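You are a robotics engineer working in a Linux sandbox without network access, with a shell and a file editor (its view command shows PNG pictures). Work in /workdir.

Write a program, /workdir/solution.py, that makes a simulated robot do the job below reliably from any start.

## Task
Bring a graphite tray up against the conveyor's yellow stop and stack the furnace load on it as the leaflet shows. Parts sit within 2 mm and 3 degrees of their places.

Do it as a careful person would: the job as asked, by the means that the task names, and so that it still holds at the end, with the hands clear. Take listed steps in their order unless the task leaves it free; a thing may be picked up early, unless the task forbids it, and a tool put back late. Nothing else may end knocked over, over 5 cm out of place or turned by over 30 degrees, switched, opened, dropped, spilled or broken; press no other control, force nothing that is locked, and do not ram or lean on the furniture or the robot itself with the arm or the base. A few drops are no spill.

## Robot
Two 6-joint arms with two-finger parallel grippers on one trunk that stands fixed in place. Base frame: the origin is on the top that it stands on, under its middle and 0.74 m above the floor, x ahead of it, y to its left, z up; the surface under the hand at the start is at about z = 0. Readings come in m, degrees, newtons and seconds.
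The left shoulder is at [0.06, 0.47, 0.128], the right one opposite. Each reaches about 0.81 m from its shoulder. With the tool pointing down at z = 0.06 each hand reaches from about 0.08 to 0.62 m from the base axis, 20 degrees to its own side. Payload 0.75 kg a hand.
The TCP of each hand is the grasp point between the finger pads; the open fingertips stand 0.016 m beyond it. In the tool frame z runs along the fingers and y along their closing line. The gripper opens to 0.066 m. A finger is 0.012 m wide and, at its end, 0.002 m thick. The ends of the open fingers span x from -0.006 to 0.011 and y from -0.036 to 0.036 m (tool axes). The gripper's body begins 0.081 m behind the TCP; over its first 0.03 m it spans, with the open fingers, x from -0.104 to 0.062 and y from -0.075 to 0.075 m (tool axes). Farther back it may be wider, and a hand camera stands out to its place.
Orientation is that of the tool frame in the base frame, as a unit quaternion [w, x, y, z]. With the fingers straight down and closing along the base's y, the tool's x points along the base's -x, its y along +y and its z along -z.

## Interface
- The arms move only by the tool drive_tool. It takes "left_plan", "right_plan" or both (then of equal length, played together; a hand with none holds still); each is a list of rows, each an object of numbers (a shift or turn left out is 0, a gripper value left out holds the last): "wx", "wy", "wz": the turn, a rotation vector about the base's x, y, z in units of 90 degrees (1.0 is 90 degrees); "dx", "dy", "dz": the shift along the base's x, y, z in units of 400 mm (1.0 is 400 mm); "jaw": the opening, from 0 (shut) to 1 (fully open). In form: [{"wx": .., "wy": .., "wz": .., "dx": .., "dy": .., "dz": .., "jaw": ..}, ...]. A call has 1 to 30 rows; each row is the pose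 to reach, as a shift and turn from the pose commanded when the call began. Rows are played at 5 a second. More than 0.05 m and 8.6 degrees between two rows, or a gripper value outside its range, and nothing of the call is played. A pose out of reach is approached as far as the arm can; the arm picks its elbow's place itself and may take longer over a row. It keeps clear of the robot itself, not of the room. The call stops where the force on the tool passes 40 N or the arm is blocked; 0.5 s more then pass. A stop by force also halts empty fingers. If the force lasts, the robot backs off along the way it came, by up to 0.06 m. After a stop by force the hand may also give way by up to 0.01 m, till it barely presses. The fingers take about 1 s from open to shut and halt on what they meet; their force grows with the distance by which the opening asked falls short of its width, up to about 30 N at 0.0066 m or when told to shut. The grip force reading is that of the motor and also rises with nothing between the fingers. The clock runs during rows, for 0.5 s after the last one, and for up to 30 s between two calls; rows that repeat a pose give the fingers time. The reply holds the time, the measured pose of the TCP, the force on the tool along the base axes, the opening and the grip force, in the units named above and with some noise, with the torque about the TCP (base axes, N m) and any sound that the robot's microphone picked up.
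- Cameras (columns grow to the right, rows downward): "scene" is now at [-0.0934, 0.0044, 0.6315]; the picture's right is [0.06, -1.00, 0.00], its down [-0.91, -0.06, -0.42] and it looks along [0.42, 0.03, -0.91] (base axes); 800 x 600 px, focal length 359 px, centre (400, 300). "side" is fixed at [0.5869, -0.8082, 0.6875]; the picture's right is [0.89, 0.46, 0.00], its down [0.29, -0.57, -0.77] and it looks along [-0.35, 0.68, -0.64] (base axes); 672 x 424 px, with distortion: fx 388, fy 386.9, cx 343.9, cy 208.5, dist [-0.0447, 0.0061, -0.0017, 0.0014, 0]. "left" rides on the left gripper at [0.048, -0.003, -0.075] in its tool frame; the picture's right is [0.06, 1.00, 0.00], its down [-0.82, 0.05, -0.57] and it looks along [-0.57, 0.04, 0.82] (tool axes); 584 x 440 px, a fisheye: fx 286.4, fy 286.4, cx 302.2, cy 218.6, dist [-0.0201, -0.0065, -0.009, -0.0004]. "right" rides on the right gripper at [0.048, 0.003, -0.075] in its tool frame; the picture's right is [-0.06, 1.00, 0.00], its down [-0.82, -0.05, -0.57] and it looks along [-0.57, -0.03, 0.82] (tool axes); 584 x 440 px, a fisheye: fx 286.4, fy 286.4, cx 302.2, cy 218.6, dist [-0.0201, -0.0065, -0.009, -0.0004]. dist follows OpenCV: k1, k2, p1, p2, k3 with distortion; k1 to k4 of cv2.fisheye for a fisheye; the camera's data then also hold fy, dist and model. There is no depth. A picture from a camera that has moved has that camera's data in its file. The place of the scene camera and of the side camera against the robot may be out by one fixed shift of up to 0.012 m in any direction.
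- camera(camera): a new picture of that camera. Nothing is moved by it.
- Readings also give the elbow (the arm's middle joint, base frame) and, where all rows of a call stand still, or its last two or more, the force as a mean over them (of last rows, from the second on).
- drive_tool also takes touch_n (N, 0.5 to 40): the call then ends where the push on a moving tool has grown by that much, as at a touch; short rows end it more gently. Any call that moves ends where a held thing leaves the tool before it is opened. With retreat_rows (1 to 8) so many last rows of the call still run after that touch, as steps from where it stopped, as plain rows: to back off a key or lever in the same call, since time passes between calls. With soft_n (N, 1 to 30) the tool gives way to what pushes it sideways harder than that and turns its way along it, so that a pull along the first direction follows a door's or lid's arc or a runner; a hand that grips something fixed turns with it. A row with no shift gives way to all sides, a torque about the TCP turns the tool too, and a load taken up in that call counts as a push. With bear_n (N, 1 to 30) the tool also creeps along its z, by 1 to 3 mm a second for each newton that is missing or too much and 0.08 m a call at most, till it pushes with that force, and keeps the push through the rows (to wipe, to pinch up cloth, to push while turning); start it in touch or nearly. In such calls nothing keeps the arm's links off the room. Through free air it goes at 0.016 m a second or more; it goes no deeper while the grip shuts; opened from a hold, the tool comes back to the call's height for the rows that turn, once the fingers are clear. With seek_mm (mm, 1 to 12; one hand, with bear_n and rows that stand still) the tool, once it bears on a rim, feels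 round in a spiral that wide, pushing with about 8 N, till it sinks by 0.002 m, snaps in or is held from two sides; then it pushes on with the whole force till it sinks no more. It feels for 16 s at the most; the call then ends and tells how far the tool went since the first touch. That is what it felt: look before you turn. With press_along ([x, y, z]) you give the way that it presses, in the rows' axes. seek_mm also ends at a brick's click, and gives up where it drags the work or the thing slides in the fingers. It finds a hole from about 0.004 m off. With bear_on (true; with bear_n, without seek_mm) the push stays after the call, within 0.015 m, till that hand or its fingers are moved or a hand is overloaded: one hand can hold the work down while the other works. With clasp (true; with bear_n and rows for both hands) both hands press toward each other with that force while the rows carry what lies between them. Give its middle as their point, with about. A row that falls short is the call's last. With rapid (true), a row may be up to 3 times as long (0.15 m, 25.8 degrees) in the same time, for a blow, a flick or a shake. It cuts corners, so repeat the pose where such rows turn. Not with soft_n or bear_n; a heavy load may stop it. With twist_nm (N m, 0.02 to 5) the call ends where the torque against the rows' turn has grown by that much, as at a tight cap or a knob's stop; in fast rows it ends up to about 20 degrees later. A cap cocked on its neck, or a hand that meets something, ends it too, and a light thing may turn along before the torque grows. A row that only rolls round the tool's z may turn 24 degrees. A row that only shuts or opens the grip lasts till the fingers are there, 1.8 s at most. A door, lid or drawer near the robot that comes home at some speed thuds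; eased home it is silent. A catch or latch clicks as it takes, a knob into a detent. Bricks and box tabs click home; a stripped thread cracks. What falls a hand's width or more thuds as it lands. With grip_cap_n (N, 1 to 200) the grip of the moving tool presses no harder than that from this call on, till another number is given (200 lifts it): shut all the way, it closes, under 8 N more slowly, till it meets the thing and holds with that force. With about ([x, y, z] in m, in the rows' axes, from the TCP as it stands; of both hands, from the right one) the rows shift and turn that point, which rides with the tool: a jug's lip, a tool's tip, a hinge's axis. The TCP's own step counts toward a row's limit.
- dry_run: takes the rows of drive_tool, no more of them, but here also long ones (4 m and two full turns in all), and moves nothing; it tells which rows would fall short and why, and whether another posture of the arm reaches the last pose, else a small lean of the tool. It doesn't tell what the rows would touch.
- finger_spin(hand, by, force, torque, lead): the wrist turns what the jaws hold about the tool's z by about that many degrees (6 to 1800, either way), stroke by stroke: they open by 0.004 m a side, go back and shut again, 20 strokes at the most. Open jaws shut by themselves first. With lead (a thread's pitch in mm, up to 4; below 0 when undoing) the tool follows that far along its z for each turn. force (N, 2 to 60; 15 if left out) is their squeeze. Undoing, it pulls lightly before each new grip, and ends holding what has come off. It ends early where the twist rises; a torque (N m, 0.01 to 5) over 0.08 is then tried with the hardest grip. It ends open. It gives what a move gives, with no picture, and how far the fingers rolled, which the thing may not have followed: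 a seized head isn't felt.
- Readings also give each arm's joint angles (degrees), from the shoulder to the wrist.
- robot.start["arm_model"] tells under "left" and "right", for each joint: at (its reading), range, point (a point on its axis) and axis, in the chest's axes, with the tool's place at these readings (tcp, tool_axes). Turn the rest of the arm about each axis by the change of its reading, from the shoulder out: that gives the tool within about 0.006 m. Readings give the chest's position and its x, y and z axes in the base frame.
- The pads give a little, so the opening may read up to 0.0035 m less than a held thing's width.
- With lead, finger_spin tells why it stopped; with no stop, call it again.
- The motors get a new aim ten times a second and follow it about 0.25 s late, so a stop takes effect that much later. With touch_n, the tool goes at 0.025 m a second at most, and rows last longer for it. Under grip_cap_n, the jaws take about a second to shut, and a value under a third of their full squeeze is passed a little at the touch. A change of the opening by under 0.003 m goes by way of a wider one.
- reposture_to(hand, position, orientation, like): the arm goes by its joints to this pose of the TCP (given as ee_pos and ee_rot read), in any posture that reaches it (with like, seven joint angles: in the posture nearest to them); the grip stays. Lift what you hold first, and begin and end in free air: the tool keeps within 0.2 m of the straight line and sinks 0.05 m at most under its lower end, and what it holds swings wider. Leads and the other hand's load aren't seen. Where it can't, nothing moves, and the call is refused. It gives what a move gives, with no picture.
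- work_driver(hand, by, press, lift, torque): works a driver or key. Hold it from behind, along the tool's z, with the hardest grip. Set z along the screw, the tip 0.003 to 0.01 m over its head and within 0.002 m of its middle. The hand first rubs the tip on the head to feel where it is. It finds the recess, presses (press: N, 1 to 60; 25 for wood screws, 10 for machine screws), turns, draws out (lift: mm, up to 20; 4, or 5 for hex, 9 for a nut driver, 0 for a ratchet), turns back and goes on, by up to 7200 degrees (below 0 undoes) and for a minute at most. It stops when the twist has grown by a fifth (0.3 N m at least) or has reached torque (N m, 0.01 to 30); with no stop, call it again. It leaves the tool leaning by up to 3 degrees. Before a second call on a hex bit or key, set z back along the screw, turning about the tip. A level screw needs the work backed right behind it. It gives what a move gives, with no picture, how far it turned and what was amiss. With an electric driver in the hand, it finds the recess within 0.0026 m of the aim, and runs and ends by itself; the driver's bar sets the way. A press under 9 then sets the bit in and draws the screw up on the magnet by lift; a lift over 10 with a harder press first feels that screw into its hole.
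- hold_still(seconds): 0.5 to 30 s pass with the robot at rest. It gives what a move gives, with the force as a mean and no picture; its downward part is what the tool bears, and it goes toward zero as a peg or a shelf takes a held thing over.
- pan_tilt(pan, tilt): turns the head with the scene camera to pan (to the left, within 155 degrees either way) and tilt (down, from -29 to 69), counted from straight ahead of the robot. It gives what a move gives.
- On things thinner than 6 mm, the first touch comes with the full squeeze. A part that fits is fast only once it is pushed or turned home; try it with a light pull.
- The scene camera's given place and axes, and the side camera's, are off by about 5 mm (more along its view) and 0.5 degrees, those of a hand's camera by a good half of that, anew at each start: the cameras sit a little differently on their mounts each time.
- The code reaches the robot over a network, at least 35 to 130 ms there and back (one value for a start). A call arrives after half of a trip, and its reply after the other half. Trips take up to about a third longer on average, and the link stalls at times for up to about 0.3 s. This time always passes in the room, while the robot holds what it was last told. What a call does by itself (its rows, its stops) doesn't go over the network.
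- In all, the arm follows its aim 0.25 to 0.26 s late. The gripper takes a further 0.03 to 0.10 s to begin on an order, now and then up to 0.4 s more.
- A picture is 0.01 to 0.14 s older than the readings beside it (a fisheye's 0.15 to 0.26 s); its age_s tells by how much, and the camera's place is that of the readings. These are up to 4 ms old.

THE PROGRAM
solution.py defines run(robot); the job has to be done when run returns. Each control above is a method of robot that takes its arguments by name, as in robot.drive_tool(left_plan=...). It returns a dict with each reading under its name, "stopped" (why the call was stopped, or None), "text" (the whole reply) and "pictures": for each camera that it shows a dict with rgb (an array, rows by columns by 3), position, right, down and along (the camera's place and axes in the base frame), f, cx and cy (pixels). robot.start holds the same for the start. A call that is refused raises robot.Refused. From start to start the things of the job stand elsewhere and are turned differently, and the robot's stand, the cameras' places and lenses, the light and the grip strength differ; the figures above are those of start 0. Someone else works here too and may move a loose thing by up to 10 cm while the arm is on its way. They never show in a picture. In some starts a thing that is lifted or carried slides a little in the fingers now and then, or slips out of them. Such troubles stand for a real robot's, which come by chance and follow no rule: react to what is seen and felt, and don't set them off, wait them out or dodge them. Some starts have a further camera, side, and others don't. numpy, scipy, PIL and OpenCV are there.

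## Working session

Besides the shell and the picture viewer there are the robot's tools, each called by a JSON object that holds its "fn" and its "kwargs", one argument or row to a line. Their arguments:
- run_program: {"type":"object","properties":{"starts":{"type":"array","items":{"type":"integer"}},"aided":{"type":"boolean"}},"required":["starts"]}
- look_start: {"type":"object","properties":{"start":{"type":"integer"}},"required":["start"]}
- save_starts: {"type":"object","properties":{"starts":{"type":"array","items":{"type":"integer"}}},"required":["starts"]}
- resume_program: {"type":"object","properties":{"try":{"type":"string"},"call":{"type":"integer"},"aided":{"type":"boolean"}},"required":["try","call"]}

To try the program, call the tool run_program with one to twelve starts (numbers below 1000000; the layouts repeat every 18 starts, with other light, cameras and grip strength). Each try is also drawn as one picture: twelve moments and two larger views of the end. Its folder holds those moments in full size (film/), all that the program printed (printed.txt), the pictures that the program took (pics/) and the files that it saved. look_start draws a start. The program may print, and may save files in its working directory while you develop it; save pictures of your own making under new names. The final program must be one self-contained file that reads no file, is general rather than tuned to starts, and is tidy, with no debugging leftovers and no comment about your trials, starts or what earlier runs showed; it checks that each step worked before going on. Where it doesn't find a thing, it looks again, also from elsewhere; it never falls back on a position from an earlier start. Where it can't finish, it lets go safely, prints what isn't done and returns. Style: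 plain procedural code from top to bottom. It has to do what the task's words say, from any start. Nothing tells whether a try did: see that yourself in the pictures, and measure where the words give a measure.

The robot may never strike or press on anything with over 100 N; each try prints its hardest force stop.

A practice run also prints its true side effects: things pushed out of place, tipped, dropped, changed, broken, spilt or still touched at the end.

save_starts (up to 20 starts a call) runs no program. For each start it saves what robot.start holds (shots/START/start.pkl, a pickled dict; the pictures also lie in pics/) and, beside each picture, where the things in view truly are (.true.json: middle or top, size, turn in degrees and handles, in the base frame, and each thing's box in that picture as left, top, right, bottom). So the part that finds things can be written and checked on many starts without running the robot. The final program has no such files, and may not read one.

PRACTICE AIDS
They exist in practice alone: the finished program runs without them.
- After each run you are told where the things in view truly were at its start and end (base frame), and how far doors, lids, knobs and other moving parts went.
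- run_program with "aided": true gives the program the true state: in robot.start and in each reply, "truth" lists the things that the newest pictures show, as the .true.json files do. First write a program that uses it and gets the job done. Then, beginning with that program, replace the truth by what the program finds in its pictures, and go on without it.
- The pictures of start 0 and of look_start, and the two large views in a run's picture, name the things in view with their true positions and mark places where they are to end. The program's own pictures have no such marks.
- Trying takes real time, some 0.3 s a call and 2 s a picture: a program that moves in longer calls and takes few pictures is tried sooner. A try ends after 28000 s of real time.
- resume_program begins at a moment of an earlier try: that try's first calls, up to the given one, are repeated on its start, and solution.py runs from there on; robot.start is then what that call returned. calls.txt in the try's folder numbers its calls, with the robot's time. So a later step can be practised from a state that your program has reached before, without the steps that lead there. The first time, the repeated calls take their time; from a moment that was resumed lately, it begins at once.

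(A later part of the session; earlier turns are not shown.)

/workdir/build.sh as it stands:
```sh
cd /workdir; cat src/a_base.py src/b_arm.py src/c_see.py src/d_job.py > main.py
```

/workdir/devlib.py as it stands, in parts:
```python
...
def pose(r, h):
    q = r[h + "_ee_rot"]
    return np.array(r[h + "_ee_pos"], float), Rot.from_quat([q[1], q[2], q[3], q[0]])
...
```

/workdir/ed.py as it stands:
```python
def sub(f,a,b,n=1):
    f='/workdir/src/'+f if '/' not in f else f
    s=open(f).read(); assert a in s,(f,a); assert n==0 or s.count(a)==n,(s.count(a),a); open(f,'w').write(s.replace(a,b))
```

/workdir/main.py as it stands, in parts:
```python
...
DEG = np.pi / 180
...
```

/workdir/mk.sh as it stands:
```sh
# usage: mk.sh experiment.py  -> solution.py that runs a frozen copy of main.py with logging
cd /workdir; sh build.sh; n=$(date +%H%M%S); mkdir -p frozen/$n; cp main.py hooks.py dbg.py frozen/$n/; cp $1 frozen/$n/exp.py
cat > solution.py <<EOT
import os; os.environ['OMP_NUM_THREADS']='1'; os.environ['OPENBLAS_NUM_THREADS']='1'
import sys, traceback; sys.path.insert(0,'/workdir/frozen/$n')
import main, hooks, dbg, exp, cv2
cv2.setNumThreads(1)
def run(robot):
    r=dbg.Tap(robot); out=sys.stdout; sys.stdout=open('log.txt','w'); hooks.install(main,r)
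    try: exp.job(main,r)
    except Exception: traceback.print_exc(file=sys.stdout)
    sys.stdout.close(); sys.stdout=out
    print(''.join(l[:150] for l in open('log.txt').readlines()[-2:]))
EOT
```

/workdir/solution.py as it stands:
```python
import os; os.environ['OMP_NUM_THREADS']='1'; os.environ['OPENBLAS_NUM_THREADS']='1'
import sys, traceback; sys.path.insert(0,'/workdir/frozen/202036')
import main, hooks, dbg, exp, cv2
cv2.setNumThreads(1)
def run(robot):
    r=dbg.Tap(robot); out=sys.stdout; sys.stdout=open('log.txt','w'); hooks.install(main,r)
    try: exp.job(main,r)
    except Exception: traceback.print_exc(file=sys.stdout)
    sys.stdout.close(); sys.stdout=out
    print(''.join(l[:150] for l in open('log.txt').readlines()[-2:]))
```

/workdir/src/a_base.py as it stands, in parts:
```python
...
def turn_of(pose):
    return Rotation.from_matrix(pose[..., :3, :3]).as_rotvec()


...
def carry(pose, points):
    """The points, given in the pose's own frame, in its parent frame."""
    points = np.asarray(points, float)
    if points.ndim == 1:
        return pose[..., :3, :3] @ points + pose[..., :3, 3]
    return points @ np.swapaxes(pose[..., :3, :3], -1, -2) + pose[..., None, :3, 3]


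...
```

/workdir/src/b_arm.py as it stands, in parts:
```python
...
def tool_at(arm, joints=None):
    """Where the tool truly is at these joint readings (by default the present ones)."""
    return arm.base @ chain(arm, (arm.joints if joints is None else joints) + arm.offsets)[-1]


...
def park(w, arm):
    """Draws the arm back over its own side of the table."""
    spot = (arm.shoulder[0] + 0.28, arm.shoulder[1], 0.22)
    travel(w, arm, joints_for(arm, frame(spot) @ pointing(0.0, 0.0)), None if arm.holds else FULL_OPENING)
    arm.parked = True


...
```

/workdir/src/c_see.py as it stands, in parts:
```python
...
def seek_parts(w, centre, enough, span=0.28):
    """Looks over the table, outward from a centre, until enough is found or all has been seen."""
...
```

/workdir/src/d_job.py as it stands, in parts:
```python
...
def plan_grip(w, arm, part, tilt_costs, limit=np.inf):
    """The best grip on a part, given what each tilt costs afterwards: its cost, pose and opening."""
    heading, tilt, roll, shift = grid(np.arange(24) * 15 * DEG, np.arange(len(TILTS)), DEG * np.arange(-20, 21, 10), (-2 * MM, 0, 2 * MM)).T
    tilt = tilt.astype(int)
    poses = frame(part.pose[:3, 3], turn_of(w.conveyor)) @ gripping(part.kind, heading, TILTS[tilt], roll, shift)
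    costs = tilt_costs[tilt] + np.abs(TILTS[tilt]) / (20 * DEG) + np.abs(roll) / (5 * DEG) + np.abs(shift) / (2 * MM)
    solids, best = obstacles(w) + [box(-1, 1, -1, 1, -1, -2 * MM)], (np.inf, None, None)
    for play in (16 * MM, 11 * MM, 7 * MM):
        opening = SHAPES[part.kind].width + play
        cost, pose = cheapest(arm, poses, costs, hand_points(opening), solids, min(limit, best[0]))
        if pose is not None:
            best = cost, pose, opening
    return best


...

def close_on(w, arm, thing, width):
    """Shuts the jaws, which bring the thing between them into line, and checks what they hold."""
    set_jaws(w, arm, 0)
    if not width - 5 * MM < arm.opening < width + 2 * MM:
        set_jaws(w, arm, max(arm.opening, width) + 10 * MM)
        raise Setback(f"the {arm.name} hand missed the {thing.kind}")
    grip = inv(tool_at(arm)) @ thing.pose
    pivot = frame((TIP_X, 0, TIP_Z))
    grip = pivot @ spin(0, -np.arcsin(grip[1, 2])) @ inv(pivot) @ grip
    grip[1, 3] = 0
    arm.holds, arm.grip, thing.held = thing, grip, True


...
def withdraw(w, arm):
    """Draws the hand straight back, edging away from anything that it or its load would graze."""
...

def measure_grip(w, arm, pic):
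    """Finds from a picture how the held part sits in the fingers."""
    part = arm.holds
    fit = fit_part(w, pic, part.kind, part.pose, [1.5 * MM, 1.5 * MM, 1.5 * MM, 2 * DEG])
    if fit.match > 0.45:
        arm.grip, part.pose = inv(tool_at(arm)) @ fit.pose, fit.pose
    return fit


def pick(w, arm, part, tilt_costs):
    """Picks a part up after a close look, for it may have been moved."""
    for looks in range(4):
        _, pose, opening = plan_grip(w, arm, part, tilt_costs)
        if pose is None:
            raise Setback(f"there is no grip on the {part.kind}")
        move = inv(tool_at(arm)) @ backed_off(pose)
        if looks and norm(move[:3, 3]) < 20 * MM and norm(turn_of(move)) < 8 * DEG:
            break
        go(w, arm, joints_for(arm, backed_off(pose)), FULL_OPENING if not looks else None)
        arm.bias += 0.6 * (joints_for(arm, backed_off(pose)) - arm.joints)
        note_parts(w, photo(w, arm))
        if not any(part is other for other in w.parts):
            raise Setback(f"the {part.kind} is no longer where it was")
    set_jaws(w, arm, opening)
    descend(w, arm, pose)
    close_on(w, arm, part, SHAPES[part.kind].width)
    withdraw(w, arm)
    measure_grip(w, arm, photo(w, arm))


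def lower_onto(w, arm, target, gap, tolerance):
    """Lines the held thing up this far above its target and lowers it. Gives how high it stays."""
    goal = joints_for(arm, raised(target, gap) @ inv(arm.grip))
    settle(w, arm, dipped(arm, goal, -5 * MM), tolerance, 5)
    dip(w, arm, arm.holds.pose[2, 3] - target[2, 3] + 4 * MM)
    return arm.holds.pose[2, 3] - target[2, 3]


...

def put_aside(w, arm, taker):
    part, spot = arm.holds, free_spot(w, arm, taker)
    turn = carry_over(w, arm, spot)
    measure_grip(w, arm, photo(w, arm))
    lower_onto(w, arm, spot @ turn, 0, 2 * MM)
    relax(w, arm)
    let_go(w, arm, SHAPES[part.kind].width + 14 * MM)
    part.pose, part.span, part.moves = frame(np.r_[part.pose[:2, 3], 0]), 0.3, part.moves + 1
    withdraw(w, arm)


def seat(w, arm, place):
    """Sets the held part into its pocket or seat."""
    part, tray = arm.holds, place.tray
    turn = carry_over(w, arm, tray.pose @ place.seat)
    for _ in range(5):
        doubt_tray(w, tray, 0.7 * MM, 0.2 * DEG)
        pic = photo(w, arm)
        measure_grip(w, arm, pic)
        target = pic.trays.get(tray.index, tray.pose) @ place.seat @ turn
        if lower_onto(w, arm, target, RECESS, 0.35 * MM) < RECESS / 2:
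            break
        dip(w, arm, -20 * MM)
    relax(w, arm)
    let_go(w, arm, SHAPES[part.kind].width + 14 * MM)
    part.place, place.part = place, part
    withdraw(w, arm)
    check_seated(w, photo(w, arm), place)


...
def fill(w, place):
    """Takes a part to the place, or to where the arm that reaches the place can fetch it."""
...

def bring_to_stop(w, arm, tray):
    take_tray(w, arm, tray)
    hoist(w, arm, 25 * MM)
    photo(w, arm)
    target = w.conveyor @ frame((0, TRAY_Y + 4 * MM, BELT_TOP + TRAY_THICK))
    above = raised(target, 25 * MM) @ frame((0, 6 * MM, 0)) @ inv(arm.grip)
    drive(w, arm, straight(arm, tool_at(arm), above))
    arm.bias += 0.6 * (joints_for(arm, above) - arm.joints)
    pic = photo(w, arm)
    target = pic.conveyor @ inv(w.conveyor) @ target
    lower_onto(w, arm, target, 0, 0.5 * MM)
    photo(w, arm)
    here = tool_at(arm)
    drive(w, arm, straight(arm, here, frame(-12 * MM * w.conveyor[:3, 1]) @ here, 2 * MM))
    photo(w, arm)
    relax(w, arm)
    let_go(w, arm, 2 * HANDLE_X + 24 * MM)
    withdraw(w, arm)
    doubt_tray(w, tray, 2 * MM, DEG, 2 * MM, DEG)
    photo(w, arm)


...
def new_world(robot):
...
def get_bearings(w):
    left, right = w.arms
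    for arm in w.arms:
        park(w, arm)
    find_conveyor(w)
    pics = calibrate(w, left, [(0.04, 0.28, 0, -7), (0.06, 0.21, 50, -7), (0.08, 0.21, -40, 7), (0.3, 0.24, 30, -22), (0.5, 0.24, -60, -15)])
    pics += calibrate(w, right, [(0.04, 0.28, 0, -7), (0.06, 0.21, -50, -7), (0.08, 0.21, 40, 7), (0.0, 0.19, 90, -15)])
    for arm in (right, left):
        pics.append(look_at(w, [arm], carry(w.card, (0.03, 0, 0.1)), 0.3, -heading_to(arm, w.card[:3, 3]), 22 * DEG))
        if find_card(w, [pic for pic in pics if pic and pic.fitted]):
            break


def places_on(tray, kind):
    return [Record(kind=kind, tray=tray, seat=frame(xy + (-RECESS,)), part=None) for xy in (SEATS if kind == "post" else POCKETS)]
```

```bash
cd /workdir; python - <<'E'
from ed import sub
sub('d_job.py','DEG * np.arange(-20, 21, 10)','(-10 * DEG, 0, 10 * DEG)')
E
cat > hooks.py <<'E'
"""Development prints, patched over the program's functions."""
import numpy as np, time
np.set_printoptions(suppress=True,precision=2,linewidth=200)
def install(M,robot):
    def wrap(name,after,before=None):
        f=getattr(M,name,None)
        if f is None: return
        def g(*a,**k):
            if before: before(*a,**k)
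            r=f(*a,**k)
            if after: after(r,*a,**k)
            return r
        setattr(M,name,g)
    def P(*a): print(f'[{robot.n} {robot.t:.0f}s]',*a,flush=True)
    M.P=P; D=np.degrees; mm=lambda p:p[:3,3]*1000
    def truth(name,near):
        c=[t for t in (robot.truth or {}).get('things',[]) if name in t['name']] if isinstance(robot.truth,dict) else [t for t in (robot.truth or []) if name in t['name']]
        if not c: return None
        t=min(c,key=lambda t:np.hypot(*(np.array(t['centre'][:2])-near[:2])))
        return (t['centre'],t['tilt'],t['yaw']) if np.hypot(*(np.array(t['centre'][:2])-near[:2]))<0.03 else None
    M.truth=truth
    def ph(pic,w,arm):
        pic.n=robot.n
        P('photo',arm.name,pic.fitted,pic.matched/(pic.shown+1e-9),pic.shown.astype(int),{k:(mm(M.inv(w.conveyor)@v),D(M.turn_of(M.inv(w.conveyor)@v))) for k,v in pic.trays.items()}.__repr__().replace('array',''), ('conv',mm(M.inv(w.conveyor)@pic.conveyor),D(M.turn_of(M.inv(w.conveyor)@pic.conveyor))).__repr__().replace('array','') if pic.fitted and arm.holds and arm.holds.kind=='tray' else '')
    wrap('photo',ph)
    def cal(r,w,arm,v): P('CAL',arm.name,D(arm.offsets),'mount',mm(arm.mount),'base',(M.carry(arm.base,arm.shoulder)-arm.shoulder)*1000,D(M.turn_of(arm.base)))
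    wrap('calibrate',cal)
    wrap('find_conveyor',lambda r,w:P('conveyor',mm(w.conveyor),D(M.turn_of(w.conveyor))))
    wrap('find_card',lambda r,w,p:P('card',r,mm(w.card),D(M.turn_of(w.card))))
    wrap('note_parts',lambda r,w,p:P('parts',''.join(sorted(q.kind[0] for q in w.parts))))
    def tv(r,w,arm,goal,o=None): P('travel',arm.name,mm(M.tool_at(arm,goal)),'q',D(goal).round(),'miss',D(arm.joints-goal))
    wrap('travel',tv)
    n0=[0]
    def st0(*a,**k): n0[0]=robot.n
    def st(r,w,arm,goal,*a,**k): P('settle',r,robot.n-n0[0],'miss',mm(M.tool_at(arm))-mm(M.tool_at(arm,goal)),'bias',D(arm.bias))
    wrap('settle',st,st0)
    wrap('descend',lambda r,w,arm,pose:P('descend miss',mm(M.tool_at(arm))-mm(pose),D(M.turn_of(M.tool_at(arm)@M.inv(pose)))))
    wrap('close_on',lambda r,w,arm,t,width:P('CLOSED',t.kind,round(arm.opening*1000,1),arm.reading[arm.name+'_finger_force'],'grip',mm(arm.grip),arm.grip[:3,2]))
    wrap('pick',None,lambda w,arm,part,tc:P('PICK',arm.name,part.kind,mm(part.pose),M.truth(part.kind,part.pose[:3,3])))
    def mg(r,w,arm,pic):
        g=M.inv(M.tool_at(arm))@r.pose
        P('inhand',r.kind,f'sight {r.sight:.2f} match {r.match:.2f}',mm(g),D(g[:2,2]))
    wrap('measure_grip',mg)
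    def lo(r,w,arm,target,*a):
        e=M.inv(target)@arm.holds.pose
        P('LOWERED',arm.holds.kind,mm(arm.holds.pose)-mm(target),'lean',D(arm.holds.pose[:2,2]),'F',arm.reading[arm.name+'_ft_force'])
    wrap('lower_onto',lo)
    def cs(r,w,pic,place):
        P('SEATED?',place.kind,mm(place.seat)[:2],f'sight {r.sight:.2f} match {r.match:.2f}',mm(r.error),D(r.error[:2,2]),M.truth(place.kind,r.pose[:3,3]))
    wrap('check_seated',cs)
    wrap('hoist',lambda r,w,arm,h:P('hoisted',mm(arm.holds.pose),D(M.turn_of(arm.holds.pose)),'bias',D(arm.bias)))
    wrap('bring_to_stop',lambda r,w,arm,t:P('AT STOP',mm(M.inv(w.conveyor)@t.pose),D(M.turn_of(M.inv(w.conveyor)@t.pose)),M.truth('tray',t.pose[:3,3])))
    wrap('put_aside',lambda r,w,arm,t:P('ASIDE'))
E
cat > exp2.py <<'E'
import numpy as np
def job(M,robot):
    w=M.new_world(robot)
    M.get_bearings(w)
    M.seek_parts(w,w.conveyor[:3,3]+(0,-.1,0),lambda:len(w.parts)>=16)
    lower,upper=sorted(w.trays,key=lambda t:t.pose[1,3])
    M.bring_to_stop(w,w.arms[0],lower)
    for kind in ('ring','post'):
        for place in M.places_on(lower,kind):
            for _ in range(4):
                if place.part: break
                try: M.fill(w,place)
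                except M.Setback as e:
                    M.P('SETBACK',e)
                    for arm in w.arms:
                        if arm.holds: M.P(arm.reading['text'][-400:]); return
                        if M.tool_at(arm)[2,3]<0.06: M.withdraw(w,arm)
    for arm in w.arms: M.park(w,arm)
    M.P('DONE')
E
sh mk.sh exp2.py
```

```text
(no output)
```

{"fn": "run_program", "kwargs": {
  "starts": [0,2,3,5],
  "aided": true
}}

```text
start 0: the program ran to its end; ended at 357 s after 161 calls; force stops 0; side effects: none; picture: runs/008_start0/film.png
truly, at the start (base frame, m): pocketed graphite tray middle [0.3, 0.115, 0.06], turned -89.0 degrees; pocketed graphite tray middle [0.3, 0.398, 0.06], turned -91.0 degrees; thick iron ring middle [0.259, -0.205, 0.007], turned -65.0 degrees; flanged iron bush middle [0.482, -0.214, 0.011], turned -36.0 degrees; thick iron ring middle [0.132, -0.152, 0.007], turned 174.0 degrees; flanged iron bush middle [0.133, -0.36, 0.011], turned 28.0 degrees; thick iron ring middle [0.241, -0.386, 0.007], turned -3.0 degrees; flanged iron bush middle [0.524, -0.361, 0.011], turned 65.0 degrees; thick iron ring middle [0.382, -0.226, 0.007], turned 37.0 degrees; flanged iron bush middle [0.475, -0.48, 0.011], turned -104.0 degrees; thick iron ring middle [0.411, -0.164, 0.007], turned 154.0 degrees; flanged iron bush middle [0.156, -0.229, 0.011], turned -54.0 degrees; thick iron ring middle [0.374, -0.313, 0.007], turned 77.0 degrees; flanged iron bush middle [0.434, -0.37, 0.011], turned -7.0 degrees; ceramic post middle [0.318, -0.312, 0.02], turned -16.0 degrees; ceramic post middle [0.318, -0.37, 0.02], turned -54.0 degrees
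truly, at the end (base frame, m): pocketed graphite tray middle [0.3, 0.029, 0.06], turned -90.0 degrees; pocketed graphite tray middle [0.3, 0.398, 0.06], turned -91.0 degrees; thick iron ring middle [0.249, -0.193, 0.007], turned 165.0 degrees; flanged iron bush middle [0.482, -0.214, 0.011], turned -36.0 degrees; thick iron ring middle [0.348, 0.09, 0.059], turned -154.0 degrees; flanged iron bush middle [0.133, -0.36, 0.011], turned 28.0 degrees; thick iron ring middle [0.347, 0.029, 0.057], turned 24.0 degrees; flanged iron bush middle [0.524, -0.361, 0.011], turned 65.0 degrees; thick iron ring middle [0.252, 0.026, 0.059], turned 63.0 degrees; flanged iron bush middle [0.475, -0.48, 0.011], turned -104.0 degrees; thick iron ring middle [0.251, 0.085, 0.059], turned 168.0 degrees; flanged iron bush middle [0.156, -0.229, 0.011], turned -54.0 degrees; thick iron ring middle [0.374, -0.313, 0.007], turned 77.0 degrees; flanged iron bush middle [0.434, -0.37, 0.011], turned -7.0 degrees; ceramic post middle [0.318, -0.312, 0.02], turned -16.0 degrees; ceramic post middle [0.318, -0.37, 0.02], turned -54.0 degrees
head pan, tilt: [3.7, 65.3]
stopped in row 10 (right hand): the held thing left the tool; the commanded pose is now the measured one

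start 2: the program ran to its end; ended at 679 s after 297 calls; force stops 0; side effects: none; picture: runs/008_start2/film.png
truly, at the start (base frame, m): pocketed graphite tray middle [0.3, 0.115, 0.06], turned -89.0 degrees; pocketed graphite tray middle [0.3, 0.398, 0.06], turned -91.0 degrees; thick iron ring middle [0.164, -0.165, 0.007], turned -174.0 degrees; flanged iron bush middle [0.571, -0.225, 0.011], turned -143.0 degrees; thick iron ring middle [0.127, -0.242, 0.007], turned -179.0 degrees; flanged iron bush middle [0.292, -0.408, 0.011], turned 163.0 degrees; thick iron ring middle [0.26, -0.287, 0.007], turned -168.0 degrees; flanged iron bush middle [0.521, -0.304, 0.011], turned 30.0 degrees; thick iron ring middle [0.387, -0.189, 0.007], turned -68.0 degrees; flanged iron bush middle [0.349, -0.49, 0.011], turned -112.0 degrees; thick iron ring middle [0.295, -0.159, 0.007], turned -37.0 degrees; flanged iron bush middle [0.548, -0.125, 0.011], turned -28.0 degrees; thick iron ring middle [0.466, -0.341, 0.007], turned 75.0 degrees; flanged iron bush middle [0.094, -0.145, 0.011], turned 109.0 degrees; ceramic post middle [0.245, -0.129, 0.02], turned -69.0 degrees; ceramic post middle [0.392, -0.138, 0.02], turned 55.0 degrees
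truly, at the end (base frame, m): pocketed graphite tray middle [0.303, 0.03, 0.06], turned -90.0 degrees; pocketed graphite tray middle [0.3, 0.398, 0.06], turned -91.0 degrees; thick iron ring middle [0.255, 0.087, 0.057], turned 177.0 degrees; flanged iron bush middle [0.571, -0.225, 0.011], turned -143.0 degrees; thick iron ring middle [0.351, 0.029, 0.057], turned 158.0 degrees; flanged iron bush middle [0.292, -0.408, 0.011], turned 163.0 degrees; thick iron ring middle [0.254, 0.03, 0.057], turned -146.0 degrees; flanged iron bush middle [0.521, -0.304, 0.011], turned 30.0 degrees; thick iron ring middle [0.35, 0.086, 0.057], turned -52.0 degrees; flanged iron bush middle [0.349, -0.49, 0.011], turned -112.0 degrees; thick iron ring middle [0.254, -0.029, 0.057], turned -70.0 degrees; flanged iron bush middle [0.548, -0.125, 0.011], turned -28.0 degrees; thick iron ring middle [0.35, -0.03, 0.057], turned 113.0 degrees; flanged iron bush middle [0.094, -0.145, 0.011], turned 109.0 degrees; ceramic post middle [0.245, -0.129, 0.02], turned -69.0 degrees; ceramic post middle [0.228, 0.116, 0.063], turned -13.0 degrees
[297 679s] travel right [ 340.3 -470.   220. ] q [  0. -93.  95.   1.  90.  -3.] miss [-0.1  -0.77  0.07  0.16  0.19 -0.04]
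[297 679s] DONE

start 3: the program ran to its end; ended at 693 s after 311 calls; force stops 0; side effects: none; picture: runs/008_start3/film.png
truly, at the start (base frame, m): pocketed graphite tray middle [0.3, 0.115, 0.06], turned -89.0 degrees; pocketed graphite tray middle [0.3, 0.398, 0.06], turned -91.0 degrees; thick iron ring middle [0.048, -0.081, 0.007], turned -107.0 degrees; flanged iron bush middle [0.169, 0.15, 0.011], turned 71.0 degrees; thick iron ring middle [0.177, -0.225, 0.007], turned -144.0 degrees; flanged iron bush middle [0.353, -0.226, 0.011], turned 31.0 degrees; thick iron ring middle [0.191, -0.392, 0.007], turned -3.0 degrees; flanged iron bush middle [0.61, -0.364, 0.011], turned -179.0 degrees; thick iron ring middle [0.241, -0.219, 0.007], turned -96.0 degrees; flanged iron bush middle [0.612, -0.294, 0.011], turned -81.0 degrees; thick iron ring middle [0.22, -0.157, 0.007], turned -163.0 degrees; flanged iron bush middle [0.55, -0.208, 0.011], turned -109.0 degrees; thick iron ring middle [0.265, -0.355, 0.007], turned -149.0 degrees; flanged iron bush middle [0.566, -0.153, 0.011], turned -66.0 degrees; ceramic post middle [0.372, -0.316, 0.02], turned -64.0 degrees; ceramic post middle [0.31, -0.147, 0.02], turned -92.0 degrees
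truly, at the end (base frame, m): pocketed graphite tray middle [0.3, 0.029, 0.06], turned -90.0 degrees; pocketed graphite tray middle [0.3, 0.398, 0.06], turned -91.0 degrees; thick iron ring middle [0.25, -0.03, 0.059], turned -47.0 degrees; flanged iron bush middle [0.169, 0.15, 0.011], turned 71.0 degrees; thick iron ring middle [0.252, 0.085, 0.059], turned -127.0 degrees; flanged iron bush middle [0.353, -0.226, 0.011], turned 31.0 degrees; thick iron ring middle [0.251, 0.029, 0.057], turned 34.0 degrees; flanged iron bush middle [0.61, -0.364, 0.011], turned -179.0 degrees; thick iron ring middle [0.347, 0.027, 0.059], turned -97.0 degrees; flanged iron bush middle [0.612, -0.294, 0.011], turned -81.0 degrees; thick iron ring middle [0.348, -0.029, 0.057], turned 167.0 degrees; flanged iron bush middle [0.55, -0.208, 0.011], turned -109.0 degrees; thick iron ring middle [0.347, 0.084, 0.059], turned -112.0 degrees; flanged iron bush middle [0.566, -0.153, 0.011], turned -66.0 degrees; ceramic post middle [0.234, 0.133, 0.07], turned -19.0 degrees; ceramic post middle [0.234, -0.075, 0.07], turned -114.0 degrees
[311 693s] travel right [ 340.  -469.9  220. ] q [  0. -94.  95.   1.  88.   3.] miss [ 0.07 -0.61  0.07  0.03  0.    0.23]
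[311 693s] DONE

start 5: the program ran to its end; ended at 583 s after 271 calls; force stops 0; side effects: none; picture: runs/008_start5/film.png
truly, at the start (base frame, m): pocketed graphite tray middle [0.3, 0.065, 0.06], turned -89.0 degrees; pocketed graphite tray middle [0.3, 0.348, 0.06], turned -91.0 degrees; thick iron ring middle [0.135, -0.171, 0.007], turned -69.0 degrees; flanged iron bush middle [0.414, -0.27, 0.011], turned 44.0 degrees; thick iron ring middle [0.168, -0.284, 0.007], turned -144.0 degrees; flanged iron bush middle [0.551, -0.516, 0.011], turned 25.0 degrees; thick iron ring middle [0.133, -0.347, 0.007], turned -61.0 degrees; flanged iron bush middle [0.438, -0.382, 0.011], turned 80.0 degrees; thick iron ring middle [0.259, -0.202, 0.007], turned -161.0 degrees; flanged iron bush middle [0.433, 0.05, 0.011], turned 90.0 degrees; thick iron ring middle [0.302, -0.267, 0.007], turned 154.0 degrees; flanged iron bush middle [0.1, -0.049, 0.011], turned 160.0 degrees; thick iron ring middle [0.298, -0.388, 0.007], turned 29.0 degrees; flanged iron bush middle [0.202, -0.355, 0.011], turned 108.0 degrees; ceramic post middle [0.233, -0.536, 0.02], turned -36.0 degrees; ceramic post middle [0.309, -0.471, 0.02], turned -60.0 degrees
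truly, at the end (base frame, m): pocketed graphite tray middle [0.302, -0.02, 0.06], turned -90.0 degrees; pocketed graphite tray middle [0.3, 0.348, 0.06], turned -91.0 degrees; thick iron ring middle [0.349, -0.079, 0.057], turned -91.0 degrees; flanged iron bush middle [0.414, -0.27, 0.011], turned 44.0 degrees; thick iron ring middle [0.253, 0.036, 0.057], turned -136.0 degrees; flanged iron bush middle [0.551, -0.516, 0.011], turned 25.0 degrees; thick iron ring middle [0.254, -0.021, 0.057], turned -53.0 degrees; flanged iron bush middle [0.438, -0.382, 0.011], turned 80.0 degrees; thick iron ring middle [0.259, -0.202, 0.007], turned -161.0 degrees; flanged iron bush middle [0.433, 0.05, 0.011], turned 90.0 degrees; thick iron ring middle [0.253, -0.08, 0.057], turned 168.0 degrees; flanged iron bush middle [0.349, 0.038, 0.061], turned 153.0 degrees; thick iron ring middle [0.349, -0.021, 0.057], turned 67.0 degrees; flanged iron bush middle [0.202, -0.355, 0.011], turned 108.0 degrees; ceramic post middle [0.237, -0.125, 0.07], turned 71.0 degrees; ceramic post middle [0.235, 0.083, 0.07], turned 9.0 degrees
[271 583s] travel right [ 340. -470.  220.] q [ -2. -95.  97.   3.  88.  -3.] miss [ 0.21 -0.48  0.17 -0.1  -0.17 -0.18]
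[271 583s] DONE
```

```bash
cd /workdir; awk '/CAL right/{f=1} f' runs/008_start0/log.txt | grep -v "parts " | cut -c1-230 | sed -n 14,125p
```

```text
[36 89s] photo right False [0.   0.78] [ 0 77] {} 
[37 93s] travel right [ 340.  -469.9  220. ] q [ -3. -94.  96.   6.  89.   2.] miss [ 0.14  0.2   0.66 -0.21 -0.12  0.18]
[38 98s] travel left [306.64 110.22 124.85] q [-55. -62.  76.  -0.  79.  40.] miss [-0.06  0.69  0.64  0.13 -0.58 -0.07]
[39 98s] photo left True [0.94 0.76 0.8 ] [309  77 197] {0: (([ -0.02, 207.48,  52.92]), ([0.03, 0.04, 1.07]))} 
[42 105s] settle True 2 miss [-0.15 -0.36 -1.5 ] bias [ 0.01 -0.73 -0.51  0.02  0.12 -0.1 ]
[44 109s] descend miss [ 1.84  0.71 -0.71] [0.12 0.04 0.24]
[45 110s] CLOSED tray 13.6 30.3 grip [ 0.92  0.   20.37] [ 0.01  0.   -1.  ]
[47 114s] hoisted [309.06 113.07  77.66] [ 0.49 -0.05  1.2 ] bias [-0.04 -1.8  -0.65 -0.05 -0.24  0.22]
[48 114s] photo left True [0.93 0.   0.79] [87  0 77] {0: (([  2.58, 208.45,  77.86]), ([ 0.5 , -0.52,  1.56]))} ('conv', ([ 6.43, -1.15,  0.18]), ([-0.29, -0.54,  0.88]))
[50 118s] photo left True [0.93 0.   0.77] [37  0 43] {} ('conv', ([-0.95,  1.98,  1.35]), ([ 0.33,  0.03, -0.39]))
[55 132s] settle True 5 miss [-0.14 -0.    0.32] bias [ 0.1  -1.34 -0.54 -0.2   0.05  0.07]
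[56 134s] LOWERED tray [ 0.58  1.1  -2.32] lean [ 0.18 -0.34] F [-3.0, 4.1, 1.1]
[57 134s] photo left True [0.77 0.   0.84] [78  0 69] {0: (([  0.64, 129.36,  52.76]), ([ 0.05, -0.38, -0.65]))} ('conv', ([ 0.19, -1.95, -0.66]), ([ 0.3 , -0.04,  0.01]))
[59 136s] photo left True [0.95 0.   0.8 ] [64  0 50] {} ('conv', ([0.32, 0.99, 0.28]), ([-0.01,  0.04,  0.02]))
[63 142s] photo left True [0.96 0.77 0.82] [139  78  83] {0: (([ -0.14, 122.26,  53.  ]), ([-0.08, -0.11,  0.02]))} 
[63 142s] AT STOP [ -0.07 121.99  52.45] [-0.08 -0.12  0.02] ([0.3, 0.029, 0.06], 0, -90.0)
[63 142s] PICK left ring [ 135.69 -152.96   -2.01] ([0.132, -0.152, 0.007], 0, 174.0)
[64 149s] travel left [ 130.49 -132.93   66.7 ] q [-84. -37.  48.   3.  62.  -4.] miss [ 0.17 -0.28 -0.61 -0.22  0.61 -0.07]
[65 149s] photo left False [0.96 0.81] [27 77] {} 
[68 156s] settle True 2 miss [0.04 0.09 0.14] bias [ 0.01 -0.9  -0.46 -0.02 -0.15  0.1 ]
[69 159s] descend miss [-0.46  0.01  0.15] [-0.09 -0.23 -0.37]
[70 160s] CLOSED ring 28.4 30.1 grip [ 6.33  0.   21.7 ] [-0.35  0.   -0.94]
[72 163s] photo left False [0.95 0.  ] [10  0] {} 
[72 163s] inhand ring sight 0.61 match 0.79 [ 6.31  0.11 19.51] [-21.19  -1.54]
[73 168s] travel left [353.46  84.98 105.31] q [-53. -65.  87.   2.  49.  -2.] miss [ 0.01  0.5   0.07  0.27 -0.12 -0.31]
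[74 168s] photo left True [0.96 0.   0.8 ] [ 60   0 127] {0: (([  0.59, 123.29,  52.97]), ([ 0.05, -0.09,  0.21]))} 
[74 168s] inhand ring sight 0.60 match 0.72 [ 6.42  0.13 19.58] [-21.94  -0.67]
[79 183s] settle False 5 miss [0.11 0.47 0.05] bias [-0.04 -0.81 -0.66  0.16  0.17 -0.08]
[80 184s] LOWERED ring [ 0.94  0.39 -0.11] lean [-0.09  0.02] F [-2.2, 3.0, 5.6]
[84 189s] photo left True [0.96 0.78 0.86] [107  78 126] {0: (([  0.48, 123.1 ,  53.12]), ([ 0.04, -0.12,  0.34]))} 
[84 189s] SEATED? ring [48. 58.] sight 1.00 match 0.64 [ 0.77  1.81 -1.14] [ 1.23 -2.35] ([0.348, 0.09, 0.059], 7, -154.0)
[84 189s] PICK right ring [ 413.73 -168.57   -1.75] ([0.411, -0.164, 0.007], 0, 154.0)
[85 196s] travel left [340.  470.1 220. ] q [  0. -94.  96.  -0.  90.   6.] miss [-0.1  -0.23 -0.41 -0.07  0.12  0.03]
[86 200s] travel right [ 402.93 -179.21   68.52] q [ 38. -65.  93.   8.  48.  -3.] miss [ 0.17  0.92  0.58 -0.23 -0.11  0.22]
[87 200s] photo right False [0.96 0.75] [12 77] {} 
[88 203s] travel right [ 409.17 -178.9    67.23] q [ 35. -64.  91.  14.  49. -24.] miss [-0.2   0.38 -0.07  0.26  0.54 -0.2 ]
[89 203s] photo right False [0.94 0.75] [30 77] {} 
[91 208s] settle True 1 miss [-0.16 -0.03 -0.82] bias [-0.02 -0.75 -0.45  0.04 -0.02 -0.05]
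[93 211s] descend miss [-0.06  0.53  1.47] [-0.13  0.08  0.31]
[94 212s] CLOSED ring 28.9 29.1 grip [ 5.72  0.   23.1 ] [-0.26  0.   -0.97]
[96 215s] photo right False [0.87 0.  ] [3 0] {} 
[96 215s] inhand ring sight 0.61 match 0.71 [ 3.22 -0.06 22.84] [-13.2   -0.29]
[97 220s] travel right [257.57  83.14 107.69] q [ 69. -39.  42.   7.  74.  -2.] miss [ 0.21  0.39  0.39  0.23 -0.09 -0.27]
[98 220s] photo right True [0.74 0.   0.81 0.91] [ 77   0 112  72] {0: (([  0.63, 122.68,  53.32]), ([-0.22, -0.02, -0.03])), 1: (([  0.28, 490.16,  52.51]), ([-0.16,  0.04, -0.57]))} 
[98 220s] inhand ring sight 0.61 match 0.73 [ 3.23 -0.11 22.95] [-13.27   0.06]
[103 234s] settle False 5 miss [-0.24  1.1   2.35] bias [-0.06 -1.12 -0.6  -0.    0.15  0.21]
[104 236s] LOWERED ring [-0.13  0.48 -0.69] lean [-0.14  0.49] F [-1.5, -5.7, 3.5]
[108 241s] photo right True [0.82 0.57 0.79 0.91] [115  77 143  82] {0: (([  0.96, 122.39,  53.44]), ([-0.12, -0.07, -0.13])), 1: (([  1.26, 490.08,  53.21]), ([-0.07, -0.01, -0.67]))} 
[108 241s] SEATED? ring [-48.  58.] sight 1.00 match 0.79 [-1.32 -1.6  -1.07] [3.55 4.78] ([0.251, 0.085, 0.059], 7, 168.0)
[108 241s] PICK right ring [ 242.88 -389.23   -2.19] ([0.241, -0.386, 0.007], 0, -3.0)
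[109 249s] travel right [ 234.62 -393.92   69.15] q [  19. -112.  140.    8.   52.   -7.] miss [-0.29 -1.2  -0.59  0.04  0.67  0.27]
[110 249s] photo right False [0.   0.79] [ 0 77] {} 
[112 254s] settle True 1 miss [ 0.63  0.02 -0.97] bias [ 0.09 -0.57 -0.25  0.04 -0.1  -0.06]
[114 257s] descend miss [-1.79  0.24  0.49] [0.01 0.26 0.27]
[115 258s] CLOSED ring 28.7 30.1 grip [ 1.11  0.   22.11] [-0.16  0.   -0.99]
[117 262s] photo right False [0. 0.] [0 0] {} 
[117 262s] inhand ring sight 0.56 match 0.76 [-1.38 -0.15 22.86] [-8.3   0.32]
[118 267s] travel right [352.2   23.1  107.41] q [ 58. -39.  40.   7.  80.   3.] miss [ 0.29  0.41  0.62 -0.09 -0.18 -0.01]
[119 267s] photo right True [0.94 0.   0.78] [129   0 102] {0: (([  0.64, 122.96,  52.97]), ([-0.04, -0.06,  0.05]))} 
[119 267s] inhand ring sight 0.56 match 0.90 [-1.34 -0.13 22.7 ] [-8.04  0.23]
[124 281s] settle False 5 miss [-0.14 -0.43  2.81] bias [-0.09 -1.05 -0.69  0.02  0.16  0.05]
[125 283s] LOWERED ring [-0.05 -0.95 -0.72] lean [-0.1   0.33] F [-0.6, -2.8, 4.5]
[129 288s] photo right True [0.94 0.71 0.77] [178  77 125] {0: (([  0.53, 122.9 ,  53.57]), ([-0.04,  0.  ,  0.  ]))} 
[129 288s] SEATED? ring [48.  0.] sight 0.78 match 0.92 [-0.43 -0.36 -1.79] [-0.07  0.72] ([0.347, 0.029, 0.057], 0, 24.0)
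[129 288s] PICK right ring [ 386.68 -228.16   -2.51] ([0.382, -0.226, 0.007], 0, 37.0)
[130 294s] travel right [ 384.01 -230.8    69.41] q [ 34. -68.  96.   7.  58.  -6.] miss [ 0.18 -0.01 -0.56  0.16  0.25  0.09]
[131 294s] photo right False [0.92 0.78] [ 6 77] {} 
[134 301s] settle False 2 miss [-0.55 -1.21  0.5 ] bias [-0.14 -0.68 -0.72  0.15  0.33 -0.2 ]
[136 305s] descend miss [-1.53  0.94 -1.39] [-0.04  0.74  0.54]
[137 306s] CLOSED ring 28.4 30.1 grip [ 1.65  0.   20.57] [-0.08  0.   -1.  ]
[139 309s] photo right False [0.98 0.  ] [1 0] {} 
[139 309s] inhand ring sight 0.57 match 0.76 [ 0.71 -0.07 20.38] [-3.11  0.15]
[140 314s] travel right [257.94  27.6  105.24] q [ 67. -44.  49.   7.  82.  -3.] miss [ 0.03  0.39 -0.4   0.    0.08 -0.2 ]
[141 314s] photo right True [0.79 0.   0.79 0.93] [89  0 95 27] {0: (([  0.7 , 123.14,  52.27]), ([-0.05, -0.11, -0.03]))} 
[141 314s] inhand ring sight 0.57 match 0.81 [ 0.76 -0.02 20.18] [-3.09  0.01]
[146 328s] settle False 5 miss [ 0.82 -0.6   0.95] bias [ 0.02 -1.05 -0.26  0.07 -0.06 -0.06]
[147 330s] LOWERED ring [ 0.45 -0.59 -0.27] lean [0.14 0.11] F [-1.1, -3.3, 5.4]
[151 335s] photo right True [0.87 0.54 0.77] [119  77 148] {0: (([  0.78, 123.35,  53.38]), ([-0.03, -0.17, -0.06]))} 
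[151 335s] SEATED? ring [-48.   0.] sight 0.82 match 0.76 [-0.16 -1.85 -1.49] [0.24 2.29] ([0.252, 0.026, 0.059], 7, 63.0)
[151 335s] PICK right ring [ 263.09 -207.11   -3.43] ([0.259, -0.205, 0.007], 0, -65.0)
[152 342s] travel right [ 264.1  -205.39   68.57] q [ 51. -77. 107.   6.  60.  -5.] miss [ 0.06 -0.33  0.08  0.21  0.04 -0.44]
[153 342s] photo right True [0.94 0.78 0.78] [124  77  43] {} 
[155 346s] settle True 1 miss [-0.79  0.27  0.43] bias [-0.1  -0.74 -0.41 -0.03  0.01  0.09]
[157 350s] descend miss [-0.78  1.    0.11] [-0.    0.21  0.03]
[158 351s] CLOSED ring 28.7 29.9 grip [ 2.27  0.   22.15] [ 0.  0. -1.]
[160 354s] photo right True [0.92 0.   0.7 ] [70  0 21] {} 
[160 354s] inhand ring sight 0.59 match 0.78 [ 1.73 -0.03 21.12] [ 1.43 -0.29]
[161 357s] SETBACK the right arm was stopped (stopped in row 10 (right hand): the held thing left the tool; the commanded pose is now the measured one)
[161 357s] 
right_joint angles: [52.0, 12.8, 0.0, 93.9, 6.2, 75.1, -2.5]
right_elbow: [0.1353, -0.3743, 0.409]
right joints allow a turn about the tool's z of: [170.0, -170.0]
chest position: [-0.0, 0.0001, 0.1278]
chest axes: [[1.0, 0.0, 0.0], [0.0, 1.0, 0.0], [0.0, 0.0, 1.0]]
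head pan, tilt: [3.7, 65.3]
stopped in row 10 (right hand): the held thing left the tool; the commanded pose is now the measured one
```

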